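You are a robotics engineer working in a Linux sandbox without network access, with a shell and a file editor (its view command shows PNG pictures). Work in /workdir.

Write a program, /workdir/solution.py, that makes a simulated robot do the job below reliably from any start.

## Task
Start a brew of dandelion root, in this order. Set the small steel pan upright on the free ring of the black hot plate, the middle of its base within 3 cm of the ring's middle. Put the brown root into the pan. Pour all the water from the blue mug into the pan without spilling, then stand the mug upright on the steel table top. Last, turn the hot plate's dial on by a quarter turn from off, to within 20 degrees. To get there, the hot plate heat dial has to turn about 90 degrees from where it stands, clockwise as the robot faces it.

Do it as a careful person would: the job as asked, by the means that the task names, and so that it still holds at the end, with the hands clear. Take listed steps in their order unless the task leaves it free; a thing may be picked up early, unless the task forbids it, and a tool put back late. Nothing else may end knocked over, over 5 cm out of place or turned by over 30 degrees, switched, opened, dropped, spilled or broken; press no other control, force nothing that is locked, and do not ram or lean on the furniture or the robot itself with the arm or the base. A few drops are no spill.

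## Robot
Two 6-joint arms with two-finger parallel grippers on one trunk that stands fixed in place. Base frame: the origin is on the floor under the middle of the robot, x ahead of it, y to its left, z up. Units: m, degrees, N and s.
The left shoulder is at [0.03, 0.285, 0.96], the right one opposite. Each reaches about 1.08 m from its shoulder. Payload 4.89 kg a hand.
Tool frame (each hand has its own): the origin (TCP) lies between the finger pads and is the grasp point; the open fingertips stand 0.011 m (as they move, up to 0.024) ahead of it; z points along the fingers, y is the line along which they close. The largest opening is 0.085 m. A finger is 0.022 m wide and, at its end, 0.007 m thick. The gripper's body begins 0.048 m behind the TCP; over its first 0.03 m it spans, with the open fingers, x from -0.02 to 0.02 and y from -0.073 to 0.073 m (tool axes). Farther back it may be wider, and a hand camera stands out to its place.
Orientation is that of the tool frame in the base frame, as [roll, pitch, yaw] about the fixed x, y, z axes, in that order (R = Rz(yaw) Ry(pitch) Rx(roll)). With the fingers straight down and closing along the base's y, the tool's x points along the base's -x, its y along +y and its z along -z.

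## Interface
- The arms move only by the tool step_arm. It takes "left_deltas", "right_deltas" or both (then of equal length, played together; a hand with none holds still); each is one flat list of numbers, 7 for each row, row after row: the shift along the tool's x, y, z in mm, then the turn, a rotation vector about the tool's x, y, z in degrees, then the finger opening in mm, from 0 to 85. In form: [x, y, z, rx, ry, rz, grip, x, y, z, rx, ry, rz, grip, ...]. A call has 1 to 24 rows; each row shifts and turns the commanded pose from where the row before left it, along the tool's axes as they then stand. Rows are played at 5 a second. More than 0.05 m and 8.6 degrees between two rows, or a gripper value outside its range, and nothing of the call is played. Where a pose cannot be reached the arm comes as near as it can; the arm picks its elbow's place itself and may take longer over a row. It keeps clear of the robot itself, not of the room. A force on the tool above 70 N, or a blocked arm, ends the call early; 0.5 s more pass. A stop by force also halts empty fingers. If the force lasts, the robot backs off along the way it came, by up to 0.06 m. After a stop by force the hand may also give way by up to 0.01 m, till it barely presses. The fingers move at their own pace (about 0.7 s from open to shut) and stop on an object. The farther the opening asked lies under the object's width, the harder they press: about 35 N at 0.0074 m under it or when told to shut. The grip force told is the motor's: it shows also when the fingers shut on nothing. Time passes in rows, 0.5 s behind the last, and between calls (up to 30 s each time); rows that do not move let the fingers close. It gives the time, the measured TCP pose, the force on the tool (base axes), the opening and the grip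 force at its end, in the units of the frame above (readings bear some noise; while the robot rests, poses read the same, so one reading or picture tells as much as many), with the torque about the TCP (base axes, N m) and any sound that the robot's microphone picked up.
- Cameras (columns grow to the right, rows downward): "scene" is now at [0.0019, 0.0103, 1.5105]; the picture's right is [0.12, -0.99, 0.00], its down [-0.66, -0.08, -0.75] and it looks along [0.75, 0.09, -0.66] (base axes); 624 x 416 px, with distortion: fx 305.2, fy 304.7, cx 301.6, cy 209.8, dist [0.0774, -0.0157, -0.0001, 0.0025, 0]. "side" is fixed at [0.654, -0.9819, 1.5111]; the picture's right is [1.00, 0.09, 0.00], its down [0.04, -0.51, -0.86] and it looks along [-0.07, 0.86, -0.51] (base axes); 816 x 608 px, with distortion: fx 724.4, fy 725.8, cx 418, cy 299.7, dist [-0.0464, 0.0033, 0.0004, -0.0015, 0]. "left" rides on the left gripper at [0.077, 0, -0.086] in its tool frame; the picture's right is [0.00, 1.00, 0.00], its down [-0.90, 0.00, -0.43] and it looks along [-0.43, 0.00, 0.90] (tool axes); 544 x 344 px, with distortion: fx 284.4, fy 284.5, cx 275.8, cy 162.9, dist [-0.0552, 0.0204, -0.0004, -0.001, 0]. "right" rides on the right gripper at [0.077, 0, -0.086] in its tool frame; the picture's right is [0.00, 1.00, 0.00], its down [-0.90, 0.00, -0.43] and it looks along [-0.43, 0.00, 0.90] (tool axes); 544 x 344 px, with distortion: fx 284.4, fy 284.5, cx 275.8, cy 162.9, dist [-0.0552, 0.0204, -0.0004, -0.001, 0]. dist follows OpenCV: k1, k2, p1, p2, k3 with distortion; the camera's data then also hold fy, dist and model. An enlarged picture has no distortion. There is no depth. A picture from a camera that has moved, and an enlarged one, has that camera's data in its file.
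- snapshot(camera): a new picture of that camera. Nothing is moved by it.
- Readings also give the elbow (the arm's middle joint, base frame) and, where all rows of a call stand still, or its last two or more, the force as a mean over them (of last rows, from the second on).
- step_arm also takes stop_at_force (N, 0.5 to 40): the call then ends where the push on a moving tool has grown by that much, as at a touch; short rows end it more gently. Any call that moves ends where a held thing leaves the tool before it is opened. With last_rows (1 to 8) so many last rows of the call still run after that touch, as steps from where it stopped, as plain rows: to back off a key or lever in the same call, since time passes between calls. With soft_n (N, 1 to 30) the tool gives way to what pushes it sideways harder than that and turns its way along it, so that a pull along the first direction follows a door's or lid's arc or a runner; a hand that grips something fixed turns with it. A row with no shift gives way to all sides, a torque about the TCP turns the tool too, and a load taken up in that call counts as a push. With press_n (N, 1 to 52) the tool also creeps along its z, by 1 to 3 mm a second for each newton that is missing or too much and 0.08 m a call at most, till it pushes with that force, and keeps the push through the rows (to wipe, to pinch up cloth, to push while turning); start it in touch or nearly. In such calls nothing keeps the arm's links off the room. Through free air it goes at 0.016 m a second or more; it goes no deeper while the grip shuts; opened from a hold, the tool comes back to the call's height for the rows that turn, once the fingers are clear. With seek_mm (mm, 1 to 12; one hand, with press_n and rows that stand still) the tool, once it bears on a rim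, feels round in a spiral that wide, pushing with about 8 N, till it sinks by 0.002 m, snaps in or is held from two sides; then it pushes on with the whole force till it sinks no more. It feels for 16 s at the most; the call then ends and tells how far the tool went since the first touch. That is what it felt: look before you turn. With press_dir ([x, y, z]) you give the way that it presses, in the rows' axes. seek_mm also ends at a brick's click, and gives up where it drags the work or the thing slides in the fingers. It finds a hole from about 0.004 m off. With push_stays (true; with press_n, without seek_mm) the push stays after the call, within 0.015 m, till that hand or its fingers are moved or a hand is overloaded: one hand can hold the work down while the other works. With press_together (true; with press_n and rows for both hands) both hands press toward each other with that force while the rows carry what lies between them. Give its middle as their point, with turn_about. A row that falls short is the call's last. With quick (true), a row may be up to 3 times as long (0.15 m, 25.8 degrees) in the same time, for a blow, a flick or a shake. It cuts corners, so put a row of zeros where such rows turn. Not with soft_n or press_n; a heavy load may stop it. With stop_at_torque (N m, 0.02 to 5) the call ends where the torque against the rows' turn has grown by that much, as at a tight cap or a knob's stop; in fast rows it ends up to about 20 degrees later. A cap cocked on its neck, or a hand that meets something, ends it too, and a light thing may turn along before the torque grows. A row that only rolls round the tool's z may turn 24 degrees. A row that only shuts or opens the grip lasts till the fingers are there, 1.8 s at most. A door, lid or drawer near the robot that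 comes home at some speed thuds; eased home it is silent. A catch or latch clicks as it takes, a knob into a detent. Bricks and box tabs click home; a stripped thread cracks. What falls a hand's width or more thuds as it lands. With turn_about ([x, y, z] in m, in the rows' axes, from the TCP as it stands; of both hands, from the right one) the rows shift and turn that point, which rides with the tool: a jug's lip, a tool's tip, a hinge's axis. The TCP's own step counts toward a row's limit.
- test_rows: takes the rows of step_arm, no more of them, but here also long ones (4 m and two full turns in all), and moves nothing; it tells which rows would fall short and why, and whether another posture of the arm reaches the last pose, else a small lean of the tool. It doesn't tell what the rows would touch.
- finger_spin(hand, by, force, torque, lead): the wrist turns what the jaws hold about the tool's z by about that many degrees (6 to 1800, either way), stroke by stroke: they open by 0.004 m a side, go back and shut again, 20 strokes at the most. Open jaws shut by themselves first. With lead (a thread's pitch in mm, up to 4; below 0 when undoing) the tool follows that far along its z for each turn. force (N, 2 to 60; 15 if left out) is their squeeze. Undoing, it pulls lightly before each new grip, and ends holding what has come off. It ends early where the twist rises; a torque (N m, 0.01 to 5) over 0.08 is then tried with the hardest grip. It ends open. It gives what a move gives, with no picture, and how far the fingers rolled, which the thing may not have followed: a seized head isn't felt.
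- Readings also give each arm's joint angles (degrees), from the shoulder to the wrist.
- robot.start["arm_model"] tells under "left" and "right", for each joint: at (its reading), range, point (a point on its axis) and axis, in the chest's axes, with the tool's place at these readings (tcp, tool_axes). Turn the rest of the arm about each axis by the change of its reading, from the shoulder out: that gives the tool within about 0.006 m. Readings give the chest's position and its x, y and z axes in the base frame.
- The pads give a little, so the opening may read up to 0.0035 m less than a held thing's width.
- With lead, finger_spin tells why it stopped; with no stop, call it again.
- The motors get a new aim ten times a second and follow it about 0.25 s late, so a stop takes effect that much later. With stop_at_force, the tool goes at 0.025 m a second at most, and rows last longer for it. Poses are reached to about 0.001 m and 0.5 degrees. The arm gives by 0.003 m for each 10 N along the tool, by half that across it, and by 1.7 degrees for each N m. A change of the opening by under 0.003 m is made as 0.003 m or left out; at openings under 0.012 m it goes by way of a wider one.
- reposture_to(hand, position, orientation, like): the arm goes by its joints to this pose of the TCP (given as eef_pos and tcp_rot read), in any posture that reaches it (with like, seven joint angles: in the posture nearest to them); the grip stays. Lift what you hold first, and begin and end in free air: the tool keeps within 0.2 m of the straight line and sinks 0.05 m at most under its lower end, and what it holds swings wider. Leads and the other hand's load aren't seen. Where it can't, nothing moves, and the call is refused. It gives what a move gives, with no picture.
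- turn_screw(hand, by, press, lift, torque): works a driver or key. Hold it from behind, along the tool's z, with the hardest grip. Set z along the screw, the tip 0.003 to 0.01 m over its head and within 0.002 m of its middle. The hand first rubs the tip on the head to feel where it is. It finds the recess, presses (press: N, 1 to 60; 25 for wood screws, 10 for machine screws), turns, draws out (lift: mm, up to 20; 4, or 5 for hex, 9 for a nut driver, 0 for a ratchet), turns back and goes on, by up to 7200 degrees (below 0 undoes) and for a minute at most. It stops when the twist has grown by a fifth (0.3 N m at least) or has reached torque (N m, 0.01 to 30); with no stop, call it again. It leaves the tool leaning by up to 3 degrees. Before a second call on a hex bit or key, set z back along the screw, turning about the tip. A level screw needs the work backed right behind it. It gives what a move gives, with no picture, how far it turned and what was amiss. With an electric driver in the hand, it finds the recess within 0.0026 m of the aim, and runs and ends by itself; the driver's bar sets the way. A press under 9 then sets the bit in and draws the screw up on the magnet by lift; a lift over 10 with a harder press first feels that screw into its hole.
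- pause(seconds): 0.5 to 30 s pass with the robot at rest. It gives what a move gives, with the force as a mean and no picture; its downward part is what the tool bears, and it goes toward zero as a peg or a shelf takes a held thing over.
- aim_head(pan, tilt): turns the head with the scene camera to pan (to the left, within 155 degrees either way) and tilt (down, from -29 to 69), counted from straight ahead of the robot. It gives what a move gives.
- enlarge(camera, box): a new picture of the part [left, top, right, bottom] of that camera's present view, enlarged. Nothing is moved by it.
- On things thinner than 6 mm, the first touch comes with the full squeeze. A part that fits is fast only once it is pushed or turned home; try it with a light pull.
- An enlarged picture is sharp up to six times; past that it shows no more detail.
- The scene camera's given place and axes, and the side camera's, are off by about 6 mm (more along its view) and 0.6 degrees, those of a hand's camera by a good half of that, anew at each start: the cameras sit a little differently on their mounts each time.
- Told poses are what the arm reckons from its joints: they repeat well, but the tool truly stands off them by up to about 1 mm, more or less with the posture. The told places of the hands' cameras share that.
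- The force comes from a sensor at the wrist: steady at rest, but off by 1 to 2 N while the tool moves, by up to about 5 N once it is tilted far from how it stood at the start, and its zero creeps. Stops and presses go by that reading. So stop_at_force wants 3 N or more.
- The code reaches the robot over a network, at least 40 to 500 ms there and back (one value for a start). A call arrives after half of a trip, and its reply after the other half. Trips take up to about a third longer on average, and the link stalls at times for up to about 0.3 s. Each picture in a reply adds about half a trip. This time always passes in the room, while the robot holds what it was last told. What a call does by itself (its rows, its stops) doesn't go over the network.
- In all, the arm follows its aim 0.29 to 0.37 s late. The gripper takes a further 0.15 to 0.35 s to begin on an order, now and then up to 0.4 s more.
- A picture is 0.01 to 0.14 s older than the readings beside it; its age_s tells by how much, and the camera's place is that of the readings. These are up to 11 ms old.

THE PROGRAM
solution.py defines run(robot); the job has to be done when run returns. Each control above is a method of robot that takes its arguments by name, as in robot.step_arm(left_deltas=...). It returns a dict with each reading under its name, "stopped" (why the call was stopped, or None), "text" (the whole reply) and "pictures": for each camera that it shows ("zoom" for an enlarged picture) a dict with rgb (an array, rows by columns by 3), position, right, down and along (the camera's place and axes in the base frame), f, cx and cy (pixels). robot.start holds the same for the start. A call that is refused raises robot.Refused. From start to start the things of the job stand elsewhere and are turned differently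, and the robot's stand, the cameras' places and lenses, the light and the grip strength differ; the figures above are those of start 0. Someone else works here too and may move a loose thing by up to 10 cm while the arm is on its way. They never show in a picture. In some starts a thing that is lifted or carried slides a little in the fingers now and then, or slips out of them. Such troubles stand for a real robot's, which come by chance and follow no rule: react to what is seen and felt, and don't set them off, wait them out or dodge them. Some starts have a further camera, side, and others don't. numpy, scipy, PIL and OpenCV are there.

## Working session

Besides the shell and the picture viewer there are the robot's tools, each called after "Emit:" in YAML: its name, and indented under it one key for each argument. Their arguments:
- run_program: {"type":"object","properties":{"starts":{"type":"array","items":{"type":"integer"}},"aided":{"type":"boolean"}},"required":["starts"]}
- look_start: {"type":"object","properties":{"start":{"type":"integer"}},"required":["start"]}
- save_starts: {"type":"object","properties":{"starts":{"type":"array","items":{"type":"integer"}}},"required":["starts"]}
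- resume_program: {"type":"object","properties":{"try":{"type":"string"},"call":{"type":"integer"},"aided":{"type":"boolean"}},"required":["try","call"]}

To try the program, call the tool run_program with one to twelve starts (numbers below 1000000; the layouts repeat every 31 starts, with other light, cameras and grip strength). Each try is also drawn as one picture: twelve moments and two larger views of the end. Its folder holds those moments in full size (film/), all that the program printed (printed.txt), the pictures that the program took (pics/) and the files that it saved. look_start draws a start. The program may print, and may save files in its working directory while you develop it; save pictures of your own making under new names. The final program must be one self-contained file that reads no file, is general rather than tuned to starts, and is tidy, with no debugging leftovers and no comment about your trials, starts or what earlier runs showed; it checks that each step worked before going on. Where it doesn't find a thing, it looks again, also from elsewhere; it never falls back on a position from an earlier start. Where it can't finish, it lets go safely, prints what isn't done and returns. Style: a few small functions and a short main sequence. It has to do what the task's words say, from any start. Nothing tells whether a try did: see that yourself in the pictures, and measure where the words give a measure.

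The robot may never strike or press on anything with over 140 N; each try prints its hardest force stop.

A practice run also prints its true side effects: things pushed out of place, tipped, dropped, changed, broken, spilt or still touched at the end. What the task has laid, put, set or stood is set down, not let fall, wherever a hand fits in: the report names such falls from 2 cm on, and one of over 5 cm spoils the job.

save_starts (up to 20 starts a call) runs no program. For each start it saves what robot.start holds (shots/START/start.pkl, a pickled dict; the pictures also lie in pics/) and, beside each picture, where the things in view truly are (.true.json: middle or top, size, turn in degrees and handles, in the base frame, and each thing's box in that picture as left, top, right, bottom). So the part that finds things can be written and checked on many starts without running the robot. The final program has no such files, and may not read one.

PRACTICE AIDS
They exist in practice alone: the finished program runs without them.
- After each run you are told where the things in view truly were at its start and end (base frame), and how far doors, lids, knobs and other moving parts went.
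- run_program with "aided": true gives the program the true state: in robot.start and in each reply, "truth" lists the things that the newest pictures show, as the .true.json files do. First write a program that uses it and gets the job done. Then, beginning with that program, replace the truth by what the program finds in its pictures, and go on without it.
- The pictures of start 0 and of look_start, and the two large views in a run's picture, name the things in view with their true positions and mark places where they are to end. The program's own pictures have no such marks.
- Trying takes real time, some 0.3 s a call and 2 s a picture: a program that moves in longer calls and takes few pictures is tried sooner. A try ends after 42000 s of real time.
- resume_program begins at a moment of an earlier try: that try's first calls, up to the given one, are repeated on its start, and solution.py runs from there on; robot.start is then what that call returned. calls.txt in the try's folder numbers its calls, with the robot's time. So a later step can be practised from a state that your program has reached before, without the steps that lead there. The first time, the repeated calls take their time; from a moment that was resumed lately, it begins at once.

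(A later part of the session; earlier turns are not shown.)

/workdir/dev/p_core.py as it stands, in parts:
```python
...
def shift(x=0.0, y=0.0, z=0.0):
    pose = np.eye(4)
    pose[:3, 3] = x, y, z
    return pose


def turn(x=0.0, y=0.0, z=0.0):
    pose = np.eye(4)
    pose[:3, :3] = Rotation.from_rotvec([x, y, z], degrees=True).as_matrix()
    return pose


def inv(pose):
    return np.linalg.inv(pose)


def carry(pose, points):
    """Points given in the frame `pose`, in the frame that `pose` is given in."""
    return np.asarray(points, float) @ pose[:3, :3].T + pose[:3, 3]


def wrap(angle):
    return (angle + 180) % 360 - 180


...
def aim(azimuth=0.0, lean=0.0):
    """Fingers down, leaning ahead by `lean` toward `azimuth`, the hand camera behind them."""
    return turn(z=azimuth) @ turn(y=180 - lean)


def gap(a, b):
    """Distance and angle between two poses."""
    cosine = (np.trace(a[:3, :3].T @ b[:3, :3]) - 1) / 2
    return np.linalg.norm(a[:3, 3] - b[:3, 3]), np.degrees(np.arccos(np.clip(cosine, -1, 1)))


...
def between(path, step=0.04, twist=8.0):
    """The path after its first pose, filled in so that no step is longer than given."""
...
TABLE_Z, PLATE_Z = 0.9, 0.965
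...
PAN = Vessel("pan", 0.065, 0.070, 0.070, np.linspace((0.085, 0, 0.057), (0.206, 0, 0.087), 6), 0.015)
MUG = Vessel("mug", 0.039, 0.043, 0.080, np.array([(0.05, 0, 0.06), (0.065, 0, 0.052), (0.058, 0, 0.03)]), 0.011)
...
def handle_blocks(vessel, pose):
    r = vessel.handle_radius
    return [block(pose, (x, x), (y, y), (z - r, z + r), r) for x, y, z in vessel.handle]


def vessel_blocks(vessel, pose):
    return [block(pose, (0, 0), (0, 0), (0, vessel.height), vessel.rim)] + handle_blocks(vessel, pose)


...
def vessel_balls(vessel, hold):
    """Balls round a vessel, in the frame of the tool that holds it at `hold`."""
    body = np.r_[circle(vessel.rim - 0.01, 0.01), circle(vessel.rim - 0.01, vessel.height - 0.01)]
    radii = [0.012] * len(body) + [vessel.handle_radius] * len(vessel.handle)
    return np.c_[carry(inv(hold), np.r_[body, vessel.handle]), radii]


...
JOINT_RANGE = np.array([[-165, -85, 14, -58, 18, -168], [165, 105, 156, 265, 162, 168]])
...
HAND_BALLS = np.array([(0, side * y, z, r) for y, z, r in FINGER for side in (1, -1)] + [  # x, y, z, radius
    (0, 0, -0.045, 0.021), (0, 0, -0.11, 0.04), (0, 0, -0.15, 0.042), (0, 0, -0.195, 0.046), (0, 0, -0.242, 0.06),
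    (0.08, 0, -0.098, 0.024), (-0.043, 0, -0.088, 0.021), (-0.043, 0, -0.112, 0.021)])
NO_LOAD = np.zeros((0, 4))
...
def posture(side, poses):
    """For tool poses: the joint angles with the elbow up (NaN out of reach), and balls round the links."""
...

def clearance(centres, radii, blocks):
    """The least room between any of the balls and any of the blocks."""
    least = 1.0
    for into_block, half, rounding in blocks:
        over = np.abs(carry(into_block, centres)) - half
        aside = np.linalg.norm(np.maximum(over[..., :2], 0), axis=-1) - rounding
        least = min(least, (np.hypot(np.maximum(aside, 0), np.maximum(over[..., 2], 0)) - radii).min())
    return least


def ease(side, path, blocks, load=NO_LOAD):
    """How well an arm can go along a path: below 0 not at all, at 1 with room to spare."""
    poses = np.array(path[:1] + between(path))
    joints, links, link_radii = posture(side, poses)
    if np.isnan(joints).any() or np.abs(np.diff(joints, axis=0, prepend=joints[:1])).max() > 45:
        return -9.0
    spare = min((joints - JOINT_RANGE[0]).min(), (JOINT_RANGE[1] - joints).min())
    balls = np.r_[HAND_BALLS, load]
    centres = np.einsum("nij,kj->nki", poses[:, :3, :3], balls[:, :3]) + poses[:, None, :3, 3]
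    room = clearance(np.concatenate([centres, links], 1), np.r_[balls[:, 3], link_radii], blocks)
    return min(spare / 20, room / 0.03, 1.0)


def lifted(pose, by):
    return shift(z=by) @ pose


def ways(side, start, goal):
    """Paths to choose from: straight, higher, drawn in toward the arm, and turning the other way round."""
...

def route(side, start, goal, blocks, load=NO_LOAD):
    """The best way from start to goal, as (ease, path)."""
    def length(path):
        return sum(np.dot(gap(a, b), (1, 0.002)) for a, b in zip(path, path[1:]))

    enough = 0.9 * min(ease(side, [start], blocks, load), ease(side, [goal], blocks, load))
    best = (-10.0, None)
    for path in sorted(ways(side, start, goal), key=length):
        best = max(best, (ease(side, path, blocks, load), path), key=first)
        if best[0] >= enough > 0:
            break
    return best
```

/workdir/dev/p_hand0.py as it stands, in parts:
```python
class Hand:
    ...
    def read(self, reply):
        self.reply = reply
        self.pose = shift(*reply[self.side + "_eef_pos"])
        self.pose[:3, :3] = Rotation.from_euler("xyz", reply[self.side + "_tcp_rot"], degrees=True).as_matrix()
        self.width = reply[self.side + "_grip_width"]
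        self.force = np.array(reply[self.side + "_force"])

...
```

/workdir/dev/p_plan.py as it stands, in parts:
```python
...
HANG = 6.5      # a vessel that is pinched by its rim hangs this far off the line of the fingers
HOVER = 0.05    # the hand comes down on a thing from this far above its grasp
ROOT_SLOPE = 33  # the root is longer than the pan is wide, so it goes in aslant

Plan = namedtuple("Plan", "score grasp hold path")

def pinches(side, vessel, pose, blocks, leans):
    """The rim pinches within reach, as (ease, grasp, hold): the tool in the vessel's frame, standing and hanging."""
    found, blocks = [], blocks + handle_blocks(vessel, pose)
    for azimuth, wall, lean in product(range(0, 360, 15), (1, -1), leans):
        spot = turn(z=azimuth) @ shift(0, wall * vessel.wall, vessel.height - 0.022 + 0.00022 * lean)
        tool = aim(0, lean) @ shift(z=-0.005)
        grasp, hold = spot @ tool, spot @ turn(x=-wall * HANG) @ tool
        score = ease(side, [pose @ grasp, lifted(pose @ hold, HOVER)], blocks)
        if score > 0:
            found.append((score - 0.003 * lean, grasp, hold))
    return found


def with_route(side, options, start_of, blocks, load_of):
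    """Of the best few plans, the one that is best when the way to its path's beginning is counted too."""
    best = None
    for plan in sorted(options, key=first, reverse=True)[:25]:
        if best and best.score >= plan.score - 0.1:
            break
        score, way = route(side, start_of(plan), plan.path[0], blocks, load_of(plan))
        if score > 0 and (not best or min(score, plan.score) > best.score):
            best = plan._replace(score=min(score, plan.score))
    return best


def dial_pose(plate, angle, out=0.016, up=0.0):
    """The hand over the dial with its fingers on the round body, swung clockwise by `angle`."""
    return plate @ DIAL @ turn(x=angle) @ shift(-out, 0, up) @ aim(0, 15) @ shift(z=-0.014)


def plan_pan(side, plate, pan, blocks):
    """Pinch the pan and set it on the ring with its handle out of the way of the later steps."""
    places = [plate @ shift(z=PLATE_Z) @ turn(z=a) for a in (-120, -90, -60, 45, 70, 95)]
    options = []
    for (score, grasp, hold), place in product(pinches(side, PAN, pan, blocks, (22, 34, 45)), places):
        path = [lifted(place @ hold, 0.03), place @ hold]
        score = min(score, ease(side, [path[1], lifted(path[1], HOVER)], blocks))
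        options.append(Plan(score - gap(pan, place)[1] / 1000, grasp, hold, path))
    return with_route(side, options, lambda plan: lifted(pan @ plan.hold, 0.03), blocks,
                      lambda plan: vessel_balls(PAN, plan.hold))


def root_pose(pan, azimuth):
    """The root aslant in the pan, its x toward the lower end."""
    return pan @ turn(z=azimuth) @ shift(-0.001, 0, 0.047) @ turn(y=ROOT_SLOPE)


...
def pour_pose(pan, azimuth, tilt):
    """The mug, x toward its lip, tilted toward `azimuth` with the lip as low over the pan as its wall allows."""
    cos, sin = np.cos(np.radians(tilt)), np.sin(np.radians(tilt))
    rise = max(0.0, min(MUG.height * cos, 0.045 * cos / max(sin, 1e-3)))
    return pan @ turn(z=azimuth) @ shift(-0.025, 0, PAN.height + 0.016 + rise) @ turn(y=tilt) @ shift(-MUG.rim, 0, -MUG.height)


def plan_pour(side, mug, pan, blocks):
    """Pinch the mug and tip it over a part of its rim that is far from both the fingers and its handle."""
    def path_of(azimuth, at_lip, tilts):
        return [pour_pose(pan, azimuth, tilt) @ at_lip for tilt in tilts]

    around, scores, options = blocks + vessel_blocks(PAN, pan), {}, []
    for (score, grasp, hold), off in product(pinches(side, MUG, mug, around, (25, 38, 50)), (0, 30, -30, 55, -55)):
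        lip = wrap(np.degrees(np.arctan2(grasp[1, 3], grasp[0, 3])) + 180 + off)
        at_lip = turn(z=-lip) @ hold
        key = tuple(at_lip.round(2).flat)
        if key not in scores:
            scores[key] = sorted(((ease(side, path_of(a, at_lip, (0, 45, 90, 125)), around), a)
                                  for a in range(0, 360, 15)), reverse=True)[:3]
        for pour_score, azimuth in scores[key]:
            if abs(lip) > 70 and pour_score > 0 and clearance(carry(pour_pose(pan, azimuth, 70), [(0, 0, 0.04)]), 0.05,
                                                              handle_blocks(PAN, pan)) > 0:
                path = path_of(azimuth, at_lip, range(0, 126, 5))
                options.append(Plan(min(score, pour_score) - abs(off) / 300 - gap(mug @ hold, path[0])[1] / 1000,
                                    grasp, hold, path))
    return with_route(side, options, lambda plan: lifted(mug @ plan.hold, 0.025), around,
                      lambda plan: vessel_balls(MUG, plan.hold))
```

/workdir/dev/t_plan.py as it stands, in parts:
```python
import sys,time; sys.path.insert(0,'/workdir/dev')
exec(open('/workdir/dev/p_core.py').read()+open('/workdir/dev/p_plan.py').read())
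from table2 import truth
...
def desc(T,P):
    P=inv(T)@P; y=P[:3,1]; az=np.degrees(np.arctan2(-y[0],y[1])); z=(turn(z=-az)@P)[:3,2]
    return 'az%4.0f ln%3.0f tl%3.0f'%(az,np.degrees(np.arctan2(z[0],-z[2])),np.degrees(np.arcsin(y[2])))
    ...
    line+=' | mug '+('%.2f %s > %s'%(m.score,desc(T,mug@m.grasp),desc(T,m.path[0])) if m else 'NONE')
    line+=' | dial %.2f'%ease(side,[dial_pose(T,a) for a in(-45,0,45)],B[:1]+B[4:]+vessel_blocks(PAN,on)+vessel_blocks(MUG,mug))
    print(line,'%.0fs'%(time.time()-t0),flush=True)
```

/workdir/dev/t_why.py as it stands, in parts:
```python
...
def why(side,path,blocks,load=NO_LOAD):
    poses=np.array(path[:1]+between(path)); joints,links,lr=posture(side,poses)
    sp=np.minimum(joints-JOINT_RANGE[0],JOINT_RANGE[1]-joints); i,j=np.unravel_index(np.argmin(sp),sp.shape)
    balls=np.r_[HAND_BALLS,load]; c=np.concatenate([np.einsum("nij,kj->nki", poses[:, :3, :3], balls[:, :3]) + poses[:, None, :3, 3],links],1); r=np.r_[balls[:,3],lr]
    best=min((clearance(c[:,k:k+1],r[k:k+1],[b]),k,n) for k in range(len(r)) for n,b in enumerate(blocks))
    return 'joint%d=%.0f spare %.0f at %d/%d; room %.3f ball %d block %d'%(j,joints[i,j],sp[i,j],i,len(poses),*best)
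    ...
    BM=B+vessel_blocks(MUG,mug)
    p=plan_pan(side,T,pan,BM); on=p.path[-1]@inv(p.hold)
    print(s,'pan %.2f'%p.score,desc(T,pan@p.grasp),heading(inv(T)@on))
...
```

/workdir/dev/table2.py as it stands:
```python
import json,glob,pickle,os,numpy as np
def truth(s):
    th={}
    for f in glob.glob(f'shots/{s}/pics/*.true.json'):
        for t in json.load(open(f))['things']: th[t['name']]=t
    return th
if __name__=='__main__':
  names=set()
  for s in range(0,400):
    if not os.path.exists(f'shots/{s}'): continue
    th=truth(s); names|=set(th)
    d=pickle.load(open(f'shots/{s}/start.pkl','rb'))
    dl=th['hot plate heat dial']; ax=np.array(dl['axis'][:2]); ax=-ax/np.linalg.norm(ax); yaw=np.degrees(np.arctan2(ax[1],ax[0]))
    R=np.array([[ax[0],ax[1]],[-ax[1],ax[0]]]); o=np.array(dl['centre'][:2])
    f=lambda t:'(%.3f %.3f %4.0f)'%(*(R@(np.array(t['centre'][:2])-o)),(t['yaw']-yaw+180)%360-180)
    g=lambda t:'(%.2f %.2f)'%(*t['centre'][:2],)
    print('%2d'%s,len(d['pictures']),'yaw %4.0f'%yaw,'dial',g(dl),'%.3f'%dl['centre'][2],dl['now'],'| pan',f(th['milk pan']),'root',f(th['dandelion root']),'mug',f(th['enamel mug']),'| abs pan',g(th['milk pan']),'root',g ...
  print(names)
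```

```bash
cd /workdir; df -h . | tail -1; python3 - <<'EOF'
import re
s=open('dev/p_plan.py').read()
a=s.index('def pinches'); b=s.index('def dial_pose')
s=s[:a]+'''def pinches(side, vessel, pose, blocks, leans):
    """The rim pinches within reach, as (ease, grasp, hold): the tool in the vessel's frame, standing and hanging."""
    found, blocks = [], blocks + handle_blocks(vessel, pose)
    for azimuth, wall, lean in product(range(0, 360, 12), (1, -1), leans):
        spot = turn(z=azimuth) @ shift(0, wall * vessel.wall, vessel.height - 0.022 + 0.00022 * abs(lean))
        tool = aim(0, lean) @ shift(z=-0.005)
        grasp, hold = spot @ tool, spot @ turn(x=-wall * HANG) @ tool
        score = ease(side, [pose @ grasp, lifted(pose @ hold, 0.03), lifted(pose @ grasp, HOVER)], blocks)
        if score > 0:
            found.append((score * (1 - abs(lean) / 250 - 0.1 * (lean < 0)), grasp, hold))
    return found


def with_route(side, options, start_of, blocks, load_of):
    """Of the best few plans, the one that is best when the way to its path's beginning is counted too."""
    best = None
    for plan in sorted(options, key=first, reverse=True)[:30]:
        if best and best.score >= min(0.8 * plan.score, 0.4):
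            break
        score, way = route(side, start_of(plan), plan.path[0], blocks, load_of(plan))
        if score > 0 and (not best or min(score, plan.score) > best.score):
            best = plan._replace(score=min(score, plan.score))
    return best


'''+s[b:]
s=s.replace("HOVER = 0.05 ","HOVER = 0.06 ")
s=s.replace("(22, 34, 45)), places)","(22, 33, 42, 50, -33, -45)), places)")
s=s.replace("Plan(score - gap(pan, place)[1] / 1000,","Plan(score * (1 - gap(pan, place)[1] / 900),")
a=s.index('def plan_pour')
s=s[:a]+'''def plan_pour(side, mug, pan, blocks):
    """Pinch the mug and tip it over a part of its rim that is far from both the fingers and its handle."""
    def path_of(azimuth, at_lip, tilts):
        poses = [pour_pose(pan, azimuth, tilt) @ at_lip for tilt in tilts]
        return [lifted(poses[0], 0.025)] + poses

    around, pours, options = blocks + vessel_blocks(PAN, pan), {}, []
    for (score, grasp, hold), off in product(pinches(side, MUG, mug, around, (38, 50, 57, -50)), (25, -25, 40, -40, 55, -55)):
        lip = wrap(np.degrees(np.arctan2(grasp[1, 3], grasp[0, 3])) + 180 + off)
        at_lip = turn(z=-lip) @ hold
        key = tuple(at_lip.round(2).flat)
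        if key not in pours:
            pours[key] = sorted((ease(side, path_of(a, at_lip, (0, 60, POUR_TILT)), around), a) for a in range(0, 360, 10))[-3:]
        for pour_score, azimuth in pours[key]:
            if abs(lip) > 65 and pour_score > 0:
                path = path_of(azimuth, at_lip, range(0, POUR_TILT + 1, 5))
                liking = 1 - abs(off) / 200 - gap(mug @ hold, path[0])[1] / 900
                options.append(Plan(min(score, pour_score) * liking, grasp, hold, path))
    return with_route(side, options, lambda plan: lifted(mug @ plan.hold, 0.03), around,
                      lambda plan: vessel_balls(MUG, plan.hold))
'''
s=s.replace("ROOT_SLOPE = 33 ","POUR_TILT = 115\nROOT_SLOPE = 33 ")
open('dev/p_plan.py','w').write(s)
EOF
(python3 dev/t_plan.py $(seq 0 15) > /tmp/a.txt & python3 dev/t_plan.py $(seq 16 30) > /tmp/b.txt; wait); cat /tmp/a.txt /tmp/b.txt
```

```text
/dev/vda        252G  1.7G   80G   3% /
 0 pan 0.79 az  12 ln 33 tl  0 ->  95 | root 0.71 az -99 ln  0 tl  0 at -0.012 > az-115 ln-33 tl  0 | mug 0.48 az  87 ln 50 tl  0 > az -36 ln 50 tl -7 | dial 0.73 2s
 1 pan 0.22 az  48 ln 33 tl  0 ->-120 | root 0.71 az -90 ln-20 tl  0 at 0.010 > az -30 ln 13 tl  0 | mug 0.64 az 102 ln 50 tl  0 > az  61 ln 50 tl  7 | dial 0.73 2s
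 2 pan 0.47 az  -0 ln 50 tl  0 ->  95 | root 0.71 az-106 ln  0 tl  0 at -0.012 > az-115 ln-33 tl -0 | mug 0.26 az  82 ln 50 tl  0 > az -36 ln 50 tl -7 | dial 0.73 2s
 3 pan 0.22 az  48 ln 33 tl  0 ->-120 | root 0.63 az-122 ln  0 tl  0 at -0.012 > az-120 ln-33 tl -0 | mug 0.38 az  75 ln 57 tl  0 > az -41 ln 57 tl -6 | dial 0.73 2s
 4 pan 0.42 az  48 ln 22 tl  0 ->-120 | root 0.71 az  76 ln  0 tl  0 at -0.012 > az 120 ln-33 tl -0 | mug 0.58 az  63 ln 50 tl  0 > az  76 ln 50 tl  6 | dial 0.73 2s
 5 pan 0.70 az  12 ln 42 tl  0 ->-120 | root 0.58 az-105 ln  0 tl 15 at -0.012 > az-120 ln-33 tl -0 | mug 0.64 az 102 ln 50 tl  0 > az  61 ln 50 tl  7 | dial 0.73 2s
 6 pan 0.85 az  -0 ln 22 tl  0 ->-120 | root 0.71 az -82 ln  0 tl  0 at -0.012 > az -90 ln-33 tl  0 | mug 0.07 az  69 ln 57 tl  0 > az -41 ln 57 tl -6 | dial 0.73 3s
 7 pan 0.40 az  -0 ln 42 tl  0 ->-120 | root 0.69 az  18 ln-20 tl  0 at -0.014 > az  30 ln 13 tl  0 | mug 0.06 az  53 ln 57 tl  0 > az -31 ln 57 tl -7 | dial 0.73 2s
 8 pan 0.72 az  12 ln 42 tl  0 ->  95 | root 0.71 az -95 ln  0 tl  0 at -0.012 > az -85 ln-33 tl  0 | mug 0.28 az  58 ln 57 tl  0 > az  46 ln 57 tl  6 | dial 0.73 2s
 9 pan 0.26 az  -0 ln 42 tl  0 ->-120 | root 0.71 az -90 ln  0 tl  0 at -0.012 > az -90 ln-33 tl -0 | mug 0.64 az 102 ln 50 tl  0 > az  61 ln 50 tl  6 | dial 0.73 2s
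10 pan 0.33 az  36 ln 50 tl  0 ->  95 | root 0.54 az-135 ln  0 tl  0 at -0.012 > az-145 ln-33 tl -0 | mug 0.46 az  49 ln 57 tl  0 > az -51 ln 57 tl -7 | dial 0.73 2s
11 pan 0.81 az  12 ln 33 tl  0 ->-120 | root 0.71 az  91 ln  0 tl  0 at -0.012 > az 120 ln-33 tl -0 | mug 0.58 az  59 ln 50 tl  0 > az  66 ln 50 tl  6 | dial 0.73 2s
12 pan 0.78 az  24 ln 42 tl  0 ->-120 | root 0.60 az  85 ln  0 tl-15 at -0.012 > az 120 ln-33 tl -0 | mug 0.55 az  24 ln 50 tl  0 > az  51 ln 50 tl  6 | dial 0.73 2s
13 pan 0.77 az  -0 ln 22 tl  0 ->-120 | root 0.71 az  80 ln 20 tl  0 at -0.014 > az  90 ln-13 tl -0 | mug 0.47 az  95 ln 50 tl  0 > az -51 ln 50 tl -6 | dial 0.73 2s
14 pan 0.85 az  -0 ln 22 tl  0 ->-120 | root 0.71 az  55 ln  0 tl  0 at -0.012 > az  60 ln-33 tl  0 | mug 0.64 az  41 ln 38 tl  0 > az   5 ln 38 tl -6 | dial 0.61 3s
15 pan 0.32 az 168 ln-33 tl  0 ->  95 | root 0.71 az 131 ln  0 tl  0 at -0.012 > az 125 ln-33 tl  0 | mug 0.57 az  66 ln 50 tl  0 > az  66 ln 50 tl  6 | dial 0.73 2s
16 pan 0.22 az  48 ln 33 tl  0 ->-120 | root 0.62 az  66 ln  0 tl  0 at -0.012 > az 120 ln-33 tl  0 | mug 0.31 az  60 ln 57 tl  0 > az -41 ln 57 tl -6 | dial 0.73 2s
17 pan 0.45 az  -0 ln 50 tl  0 ->  95 | root 0.71 az -85 ln  0 tl  0 at -0.012 > az-115 ln-33 tl -0 | mug 0.36 az  56 ln 50 tl  0 > az  56 ln 50 tl  6 | dial 0.73 3s
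18 pan 0.53 az  12 ln 33 tl  0 ->-120 | root 0.71 az -95 ln  0 tl  0 at -0.012 > az -90 ln-33 tl  0 | mug 0.15 az  53 ln 57 tl  0 > az  41 ln 57 tl  7 | dial 0.73 4s
19 pan 0.75 az  -0 ln 33 tl  0 ->-120 | root 0.65 az -34 ln 20 tl  0 at -0.014 > az -60 ln-13 tl  0 | mug 0.27 az  72 ln 50 tl  0 > az -41 ln 50 tl -6 | dial 0.73 2s
20 pan 0.32 az 168 ln-33 tl  0 ->  95 | root 0.56 az -57 ln  0 tl  0 at -0.012 > az -85 ln-33 tl  0 | mug NONE | dial 0.73 4s
21 pan 0.78 az  12 ln 42 tl  0 ->-120 | root 0.71 az-100 ln  0 tl  8 at -0.012 > az -90 ln-33 tl -0 | mug 0.24 az  83 ln 50 tl  0 > az -51 ln 50 tl -6 | dial 0.73 2s
22 pan 0.68 az  -0 ln 33 tl  0 ->-120 | root 0.63 az -54 ln  0 tl  0 at -0.012 > az -90 ln-33 tl -0 | mug 0.53 az  59 ln 57 tl  0 > az  81 ln 57 tl  6 | dial 0.73 2s
23 pan 0.43 az  -0 ln 42 tl  0 ->-120 | root 0.71 az 129 ln  0 tl  0 at -0.012 > az 120 ln-33 tl  0 | mug 0.64 az 102 ln 50 tl  0 > az  61 ln 50 tl  6 | dial 0.73 2s
24 pan 0.56 az  -0 ln 33 tl  0 ->-120 | root 0.71 az 105 ln  0 tl  0 at -0.012 > az 120 ln-33 tl -0 | mug 0.11 az  38 ln 50 tl  0 > az  51 ln 50 tl  6 | dial 0.73 2s
25 pan 0.85 az  -0 ln 22 tl  0 ->-120 | root 0.10 az -60 ln 20 tl  0 at 0.010 > az -90 ln-13 tl  0 | mug 0.39 az  87 ln 57 tl  0 > az -41 ln 57 tl -6 | dial 0.73 2s
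26 pan 0.22 az  48 ln 33 tl  0 ->-120 | root 0.48 az -74 ln 20 tl  0 at -0.014 > az -90 ln-13 tl -0 | mug 0.59 az 121 ln 50 tl  0 > az  71 ln 50 tl  7 | dial 0.73 2s
27 pan 0.76 az 132 ln 22 tl  0 ->  95 | root 0.71 az  92 ln  0 tl  0 at -0.012 > az  95 ln-33 tl -0 | mug 0.65 az 102 ln 38 tl  0 > az  35 ln 38 tl  6 | dial 0.73 2s
28 pan 0.22 az  48 ln 33 tl  0 ->-120 | root 0.71 az -90 ln  0 tl  0 at -0.012 > az -90 ln-33 tl -0 | mug 0.29 az  67 ln 50 tl  0 > az  61 ln 50 tl  7 | dial 0.73 2s
29 pan 0.85 az  24 ln 22 tl  0 ->-120 | root 0.68 az   1 ln  0 tl  0 at 0.045 > az  -0 ln-33 tl -0 | mug 0.33 az  -5 ln 38 tl  0 > az  90 ln 38 tl  7 | dial 0.61 4s
30 pan 0.82 az  -0 ln 22 tl  0 ->  95 | root 0.71 az -86 ln  0 tl  0 at -0.012 > az -55 ln 33 tl  0 | mug 0.29 az  44 ln 50 tl  0 > az  46 ln 50 tl  6 | dial 0.73 2s
```

```bash
cd /workdir; python3 - <<'EOF'
s=open('dev/p_plan.py').read()
a=s.index('def plan_pan'); b=s.index('def root_pose')
s=s[:a]+'''def plan_carry(side, vessel, pose, places, blocks):
    """Pinch a vessel and stand it at one of these places, turning it no more than need be."""
    options = []
    for (score, grasp, hold), place in product(pinches(side, vessel, pose, blocks, (10, 22, 33, 42, 50, -33, -45)), places):
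        path = [lifted(place @ hold, 0.03), place @ hold]
        score = min(score, ease(side, [path[1], lifted(path[1], HOVER)], blocks))
        options.append(Plan(score * (1 - gap(pose, place)[1] / 900), grasp, hold, path))
    return with_route(side, options, lambda plan: lifted(pose @ plan.hold, 0.03), blocks,
                      lambda plan: vessel_balls(vessel, plan.hold))


def ring_places(plate):
    """The pan on the ring with its handle out of the way of the later steps."""
    return [plate @ shift(z=PLATE_Z) @ turn(z=a) for a in (-120, -90, -60, 45, 70, 95)]


def table_places(plate):
    """The mug on the stretch of table that the pan has left free."""
    return [plate @ shift(-0.17, 0.28, TABLE_Z) @ turn(z=a) for a in range(0, 360, 20)]


'''+s[b:]
open('dev/p_plan.py','w').write(s)
s=open('dev/t_plan.py').read()
s=s.replace("plan_pan(side,T,pan,B","plan_carry(side,PAN,pan,ring_places(T),B")
s=s.replace("    line+=' | dial","""    if not m or m.score<0.3:
        c=plan_carry(side,MUG,mug,table_places(T),B+vessel_blocks(PAN,on)); 
        if c: m=plan_pour(side,c.path[-1]@inv(c.hold),on,B); line+=' STAGE %.2f %s then %.2f'%(c.score,desc(T,mug@c.grasp),m.score)
        else: line+=' STAGE NONE'
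    line+=' | dial""")
open('dev/t_plan.py','w').write(s)
s=open('dev/t_why.py').read()
s=s.replace("plan_pan(side,T,pan,B","plan_carry(side,PAN,pan,ring_places(T),B")
open('dev/t_why.py','w').write(s)
EOF
(python3 dev/t_plan.py 2 6 7 8 18 19 > /tmp/a.txt & python3 dev/t_plan.py 20 21 24 28 30 > /tmp/b.txt; wait); cat /tmp/a.txt /tmp/b.txt | cut -d'|' -f3-; python3 dev/t_why.py 1 3 15 6 7 18 20 24
```

```text
 mug 0.26 az  82 ln 50 tl  0 > az -36 ln 50 tl -7 STAGE 0.53 az  82 ln 33 tl  0 then 0.47 | dial 0.73 4s
 mug 0.07 az  69 ln 57 tl  0 > az -41 ln 57 tl -6 STAGE 0.07 az  69 ln 22 tl  0 then 0.56 | dial 0.73 6s
 mug 0.06 az  53 ln 57 tl  0 > az -31 ln 57 tl -7 STAGE 0.60 az 125 ln 10 tl  0 then 0.59 | dial 0.73 5s
 mug 0.28 az  58 ln 57 tl  0 > az  46 ln 57 tl  6 STAGE 0.57 az  34 ln 22 tl  0 then 0.52 | dial 0.73 4s
 mug 0.15 az  53 ln 57 tl  0 > az  41 ln 57 tl  7 STAGE 0.51 az  41 ln 33 tl  0 then 0.48 | dial 0.73 6s
 mug 0.27 az  72 ln 50 tl  0 > az -41 ln 50 tl -6 STAGE 0.46 az  96 ln 10 tl  0 then 0.49 | dial 0.73 4s
 mug NONE STAGE 0.33 az  55 ln 22 tl  0 then 0.46 | dial 0.73 7s
 mug 0.24 az  83 ln 50 tl  0 > az -51 ln 50 tl -6 STAGE 0.41 az  83 ln 22 tl  0 then 0.54 | dial 0.73 6s
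 mug 0.11 az  38 ln 50 tl  0 > az  51 ln 50 tl  6 STAGE 0.11 az  98 ln 22 tl  0 then 0.64 | dial 0.73 6s
 mug 0.29 az  67 ln 50 tl  0 > az  61 ln 50 tl  7 STAGE 0.89 az  55 ln 10 tl  0 then 0.48 | dial 0.73 5s
 mug 0.29 az  44 ln 50 tl  0 > az  46 ln 50 tl  6 STAGE 0.69 az  56 ln 22 tl  0 then 0.50 | dial 0.73 5s
1 pan 0.22 az  48 ln 33 tl  0 -119.99999999999999
  grasp joint2=34 spare 20 at 2/3; room 0.008 ball 8 block 18
  place joint4=57 spare 39 at 0/2; room 0.043 ball 0 block 2
  way 0.65 joint2=28 spare 14 at 2/12; room 0.020 ball 18 block 1
  mug 0.64 az 102 ln 50 tl  0 > az  61 ln 50 tl  7
  grasp joint4=40 spare 22 at 2/3; room 0.029 ball 0 block 21
  pour joint4=41 spare 23 at 0/25; room 0.036 ball 23 block 9
  way 0.77 joint4=40 spare 22 at 0/19; room 0.023 ball 16 block 0
3 pan 0.22 az  48 ln 33 tl  0 -119.99999999999999
  grasp joint2=34 spare 20 at 2/3; room 0.008 ball 8 block 18
  place joint4=57 spare 39 at 0/2; room 0.043 ball 0 block 2
  way 0.75 joint2=29 spare 15 at 2/13; room 0.028 ball 16 block 2
  mug 0.38 az  75 ln 57 tl  0 > az -41 ln 57 tl -6
  grasp joint4=61 spare 43 at 0/3; room 0.018 ball 17 block 10
  pour joint4=144 spare 18 at 0/25; room 0.032 ball 16 block 20
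  way 0.38 joint4=144 spare 18 at 21/23; room 0.011 ball 36 block 10
15 pan 0.32 az 168 ln-33 tl  0 95.0
  grasp joint5=-146 spare 22 at 0/3; room 0.014 ball 2 block 2
  place joint2=43 spare 29 at 0/2; room 0.043 ball 0 block 2
  way 0.93 joint5=-145 spare 23 at 0/15; room 0.028 ball 0 block 2
  mug 0.57 az  66 ln 50 tl  0 > az  66 ln 50 tl  6
  grasp joint4=64 spare 46 at 2/3; room 0.024 ball 0 block 21
  pour joint4=41 spare 23 at 0/25; room 0.036 ball 23 block 2
  way 0.77 joint4=41 spare 23 at 20/22; room 0.023 ball 16 block 0
6 pan 0.90 az -24 ln 10 tl  0 -119.99999999999999
  grasp joint2=54 spare 40 at 0/3; room 0.031 ball 13 block 20
  place joint2=49 spare 35 at 0/2; room 0.038 ball 1 block 2
  way 0.93 joint2=49 spare 35 at 11/13; room 0.028 ball 16 block 0
  mug 0.07 az  69 ln 57 tl  0 > az -41 ln 57 tl -6
  grasp joint4=66 spare 48 at 0/3; room 0.020 ball 1 block 21
  pour joint4=143 spare 19 at 0/25; room 0.034 ball 16 block 20
  way 0.07 joint4=143 spare 19 at 19/21; room 0.002 ball 29 block 5
7 pan 0.40 az  -0 ln 42 tl  0 -119.99999999999999
  grasp joint2=40 spare 26 at 2/3; room 0.021 ball 16 block 23
  place joint4=55 spare 37 at 0/2; room 0.045 ball 0 block 2
  way 0.40 joint2=36 spare 22 at 2/12; room 0.012 ball 18 block 2
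  mug 0.06 az  53 ln 57 tl  0 > az -31 ln 57 tl -7
  grasp joint4=80 spare 62 at 0/3; room 0.002 ball 17 block 10
  pour joint4=34 spare 16 at 24/25; room 0.012 ball 16 block 20
  way 0.07 joint4=135 spare 27 at 19/20; room 0.002 ball 36 block 10
18 pan 0.53 az  12 ln 33 tl  0 -119.99999999999999
  grasp joint2=42 spare 28 at 2/3; room 0.042 ball 6 block 18
  place joint2=46 spare 32 at 0/2; room 0.043 ball 1 block 2
  way 0.53 joint2=38 spare 24 at 2/12; room 0.016 ball 22 block 4
  mug 0.15 az  53 ln 57 tl  0 > az  41 ln 57 tl  7
  grasp joint2=60 spare 46 at 2/3; room 0.011 ball 2 block 21
  pour joint4=148 spare 14 at 24/25; room 0.027 ball 13 block 20
  way 0.15 joint4=46 spare 28 at 22/23; room 0.004 ball 36 block 10
20 pan 0.32 az 168 ln-33 tl  0 95.0
  grasp joint5=-150 spare 18 at 0/3; room 0.014 ball 2 block 2
  place joint2=52 spare 38 at 0/2; room 0.043 ball 0 block 2
  way 0.87 joint5=-149 spare 19 at 3/16; room 0.026 ball 18 block 2
24 pan 0.56 az  -0 ln 33 tl  0 -119.99999999999999
  grasp joint2=37 spare 23 at 2/3; room 0.029 ball 13 block 20
  place joint4=64 spare 46 at 0/2; room 0.043 ball 0 block 2
  way 0.56 joint2=32 spare 18 at 2/12; room 0.017 ball 18 block 1
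  mug 0.11 az  38 ln 50 tl  0 > az  51 ln 50 tl  6
  grasp joint2=95 spare 61 at 0/3; room 0.020 ball 0 block 21
  pour joint4=43 spare 25 at 0/25; room 0.037 ball 23 block 2
  way 0.11 joint4=43 spare 25 at 19/21; room 0.003 ball 33 block 5
```

```bash
cd /workdir; python3 - <<'EOF'
s=open('dev/p_core.py').read()
a=s.index('def clearance'); b=s.index('def lifted')
s=s[:a]+'''def clearance(centres, radii, blocks):
    """For each set of balls, the least room between any of them and any of the blocks."""
    rooms = []
    for into_block, half, rounding in blocks:
        over = np.abs(carry(into_block, centres)) - half
        aside = np.linalg.norm(np.maximum(over[..., :2], 0), axis=-1) - rounding
        rooms.append(np.hypot(np.maximum(aside, 0), np.maximum(over[..., 2], 0)) - radii)
    return np.min(rooms, axis=(0, 2))


def ease_at(side, poses, blocks, load):
    """How well an arm can take these poses in turn: below 0 not at all, at 1 with room to spare."""
    joints, links, link_radii = posture(side, poses)
    if np.isnan(joints).any() or np.abs(np.diff(joints, axis=0, prepend=joints[:1])).max() > 45:
        return np.full(len(poses), -9.0)
    spare = np.minimum(joints - JOINT_RANGE[0], JOINT_RANGE[1] - joints).min(1)
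    balls = np.r_[HAND_BALLS, load]
    centres = np.einsum("nij,kj->nki", poses[:, :3, :3], balls[:, :3]) + poses[:, None, :3, 3]
    room = clearance(np.concatenate([centres, links], 1), np.r_[balls[:, 3], link_radii], blocks)
    return np.minimum(np.minimum(spare / 20, room / 0.03), 1.0)


def ease(side, path, blocks, load=NO_LOAD):
    return ease_at(side, np.array(path[:1] + between(path)), blocks, load).min()


'''+s[b:]
a=s.index('def route')
s=s[:a]+'''def route(side, start, goal, blocks, load=NO_LOAD):
    """The best way from start to goal, as (ease, path). Close to its ends it may be as tight as they are."""
    def length(path):
        return sum(np.dot(gap(a, b), (1, 0.002)) for a, b in zip(path, path[1:]))

    def score(path):
        poses = np.array(path[:1] + between(path, step=0.02))
        eases = ease_at(side, poses, blocks, load)
        gone = np.r_[0, np.cumsum(np.linalg.norm(np.diff(poses[:, :3, 3], axis=0), axis=1))]
        hoped = np.minimum(np.minimum(eases[0] + 8 * gone, eases[-1] + 8 * (gone[-1] - gone)), 1.0)
        least = np.minimum(hoped - 0.15, 0.0)
        return ((eases - least) / (hoped - least)).min() if eases.min() > -1 else -9.0

    best = (-10.0, None)
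    for path in sorted(ways(side, start, goal), key=length):
        best = max(best, (score(path), path), key=first)
        if best[0] > 0.85:
            break
    return best
'''
open('dev/p_core.py','w').write(s)
s=open('dev/t_why.py').read()
s=s.replace("clearance(c[:,k:k+1],r[k:k+1],[b])","clearance(c[:,k:k+1],r[k:k+1],[b]).min()")
open('dev/t_why.py','w').write(s)
EOF
(python3 dev/t_plan.py $(seq 0 15) > /tmp/a.txt & python3 dev/t_plan.py $(seq 16 30) > /tmp/b.txt; wait); cat /tmp/a.txt /tmp/b.txt
```

```text
 0 pan 0.79 az  12 ln 33 tl  0 ->  95 | root 0.85 az -99 ln  0 tl  0 at -0.012 > az-115 ln-33 tl  0 | mug 0.48 az  87 ln 50 tl  0 > az -36 ln 50 tl -7 | dial 0.73 2s
 1 pan 0.22 az  48 ln 33 tl  0 ->-120 | root 0.87 az -90 ln-20 tl  0 at 0.010 > az -30 ln 13 tl  0 | mug 0.64 az 102 ln 50 tl  0 > az  61 ln 50 tl  7 | dial 0.73 2s
 2 pan 0.48 az  -0 ln 50 tl  0 ->  95 | root 1.00 az-106 ln  0 tl  0 at -0.012 > az-115 ln-33 tl -0 | mug 0.27 az  82 ln 50 tl  0 > az -36 ln 50 tl -7 STAGE 0.52 az  82 ln 33 tl  0 then 0.47 | dial 0.73 4s
 3 pan 0.22 az  48 ln 33 tl  0 ->-120 | root 0.66 az-122 ln  0 tl  0 at -0.012 > az-120 ln-33 tl -0 | mug 0.38 az  75 ln 57 tl  0 > az -41 ln 57 tl -6 | dial 0.73 2s
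 4 pan 0.42 az  48 ln 22 tl  0 ->-120 | root 0.88 az  76 ln  0 tl  0 at -0.012 > az 120 ln-33 tl -0 | mug 0.58 az  63 ln 50 tl  0 > az  76 ln 50 tl  6 | dial 0.73 2s
 5 pan 0.70 az  12 ln 42 tl  0 ->-120 | root 0.85 az-105 ln  0 tl 15 at -0.012 > az-120 ln-33 tl -0 | mug 0.64 az 102 ln 50 tl  0 > az  61 ln 50 tl  7 | dial 0.73 2s
 6 pan 0.90 az -24 ln 10 tl  0 ->-120 | root 1.00 az -82 ln  0 tl  0 at -0.012 > az -90 ln-33 tl  0 | mug 0.40 az  81 ln 57 tl  0 > az -41 ln 57 tl -6 | dial 0.73 2s
 7 pan 0.54 az  -0 ln 42 tl  0 ->-120 | root 0.89 az  18 ln-20 tl  0 at -0.014 > az  30 ln 13 tl  0 | mug 0.11 az  53 ln 57 tl  0 > az -31 ln 57 tl -7 STAGE 0.83 az 125 ln 10 tl  0 then 0.59 | dial 0.73 5s
 8 pan 0.72 az  12 ln 42 tl  0 ->  95 | root 0.85 az -95 ln  0 tl  0 at -0.012 > az -85 ln-33 tl  0 | mug 0.28 az  58 ln 57 tl  0 > az  46 ln 57 tl  6 STAGE 0.57 az  34 ln 22 tl  0 then 0.52 | dial 0.73 5s
 9 pan 0.26 az  -0 ln 42 tl  0 ->-120 | root 1.00 az -90 ln  0 tl  0 at -0.012 > az -90 ln-33 tl -0 | mug 0.64 az 102 ln 50 tl  0 > az  61 ln 50 tl  6 | dial 0.73 2s
10 pan 0.50 az  12 ln 42 tl  0 ->-120 | root 0.58 az-135 ln  0 tl  0 at -0.012 > az-120 ln-33 tl -0 | mug 0.44 az  49 ln 57 tl  0 > az -46 ln 57 tl -6 | dial 0.73 2s
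11 pan 0.81 az  12 ln 33 tl  0 ->-120 | root 0.90 az  91 ln  0 tl  0 at -0.012 > az 120 ln-33 tl -0 | mug 0.58 az  59 ln 50 tl  0 > az  66 ln 50 tl  6 | dial 0.73 2s
12 pan 0.78 az  24 ln 42 tl  0 ->-120 | root 1.00 az  85 ln  0 tl-15 at -0.012 > az 120 ln-33 tl -0 | mug 0.55 az  24 ln 50 tl  0 > az  51 ln 50 tl  6 | dial 0.73 2s
13 pan 0.90 az -24 ln 10 tl  0 ->-120 | root 0.88 az  80 ln 20 tl  0 at -0.014 > az  90 ln-13 tl -0 | mug 0.47 az  95 ln 50 tl  0 > az -51 ln 50 tl -6 | dial 0.73 2s
14 pan 0.90 az -24 ln 10 tl  0 ->-120 | root 1.00 az  55 ln  0 tl  0 at -0.012 > az  60 ln-33 tl  0 | mug 0.64 az  41 ln 38 tl  0 > az   5 ln 38 tl -6 | dial 0.61 3s
15 pan 0.32 az 168 ln-33 tl  0 ->  95 | root 0.74 az 131 ln  0 tl  0 at -0.012 > az 125 ln-33 tl  0 | mug 0.57 az  66 ln 50 tl  0 > az  66 ln 50 tl  6 | dial 0.73 2s
16 pan 0.22 az  48 ln 33 tl  0 ->-120 | root 0.91 az  66 ln  0 tl  0 at -0.012 > az 120 ln-33 tl  0 | mug 0.31 az  60 ln 57 tl  0 > az -41 ln 57 tl -6 | dial 0.73 2s
17 pan 0.45 az  -0 ln 50 tl  0 ->  95 | root 1.00 az -85 ln  0 tl  0 at -0.012 > az-115 ln-33 tl -0 | mug 0.36 az  56 ln 50 tl  0 > az  56 ln 50 tl  6 | dial 0.73 3s
18 pan 0.81 az  12 ln 33 tl  0 ->-120 | root 1.00 az -95 ln  0 tl  0 at -0.012 > az -90 ln-33 tl  0 | mug 0.12 az  53 ln 57 tl  0 > az  41 ln 57 tl  7 STAGE 0.51 az  41 ln 33 tl  0 then 0.48 | dial 0.73 8s
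19 pan 0.75 az  -0 ln 33 tl  0 ->-120 | root 0.88 az -34 ln 20 tl  0 at -0.014 > az -60 ln-13 tl  0 | mug 0.27 az  72 ln 50 tl  0 > az -41 ln 50 tl -6 STAGE 0.44 az  96 ln 10 tl  0 then 0.49 | dial 0.73 5s
20 pan 0.32 az 168 ln-33 tl  0 ->  95 | root 0.56 az -57 ln  0 tl  0 at -0.012 > az -85 ln-33 tl  0 | mug NONE STAGE 0.32 az  55 ln 22 tl  0 then 0.46 | dial 0.73 9s
21 pan 0.78 az  12 ln 42 tl  0 ->-120 | root 0.87 az-100 ln  0 tl  8 at -0.012 > az -90 ln-33 tl -0 | mug 0.24 az  83 ln 50 tl  0 > az -51 ln 50 tl -6 STAGE 0.40 az  95 ln 22 tl  0 then 0.49 | dial 0.73 7s
22 pan 0.68 az  -0 ln 33 tl  0 ->-120 | root 0.63 az -54 ln  0 tl  0 at -0.012 > az -90 ln-33 tl -0 | mug 0.53 az  59 ln 57 tl  0 > az  81 ln 57 tl  6 | dial 0.73 2s
23 pan 0.43 az  -0 ln 42 tl  0 ->-120 | root 0.89 az 129 ln  0 tl  0 at -0.012 > az 120 ln-33 tl  0 | mug 0.64 az 102 ln 50 tl  0 > az  61 ln 50 tl  6 | dial 0.73 2s
24 pan 0.73 az  -0 ln 33 tl  0 ->-120 | root 0.89 az 105 ln  0 tl  0 at -0.012 > az 120 ln-33 tl -0 | mug 0.46 az  38 ln 50 tl  0 > az  51 ln 50 tl  6 | dial 0.73 2s
25 pan 0.90 az -24 ln 10 tl  0 ->-120 | root 0.94 az -60 ln  0 tl  0 at -0.012 > az -90 ln-33 tl  0 | mug 0.39 az  87 ln 57 tl  0 > az -41 ln 57 tl -6 | dial 0.73 2s
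26 pan 0.22 az  48 ln 33 tl  0 ->-120 | root 0.82 az -74 ln 20 tl  0 at -0.014 > az -90 ln-13 tl -0 | mug 0.59 az 121 ln 50 tl  0 > az  71 ln 50 tl  7 | dial 0.73 2s
27 pan 0.76 az 132 ln 22 tl  0 ->  95 | root 0.86 az  92 ln  0 tl  0 at -0.012 > az  95 ln-33 tl -0 | mug 0.65 az 102 ln 38 tl  0 > az  35 ln 38 tl  6 | dial 0.73 2s
28 pan 0.22 az  48 ln 33 tl  0 ->-120 | root 0.82 az -90 ln  0 tl  0 at -0.012 > az -90 ln-33 tl -0 | mug 0.29 az  67 ln 50 tl  0 > az  61 ln 50 tl  7 STAGE 0.89 az  55 ln 10 tl  0 then 0.48 | dial 0.73 5s
29 pan 0.90 az -24 ln 10 tl  0 ->-120 | root 0.79 az   1 ln  0 tl  0 at 0.045 > az  -0 ln-33 tl -0 | mug 0.50 az  -5 ln 38 tl  0 > az  90 ln 38 tl  6 | dial 0.61 4s
30 pan 0.82 az  -0 ln 22 tl  0 ->  95 | root 0.88 az -86 ln  0 tl  0 at -0.012 > az -55 ln 33 tl  0 | mug 0.29 az  44 ln 50 tl  0 > az  46 ln 50 tl  6 STAGE 0.67 az  56 ln 22 tl  0 then 0.50 | dial 0.73 5s
```

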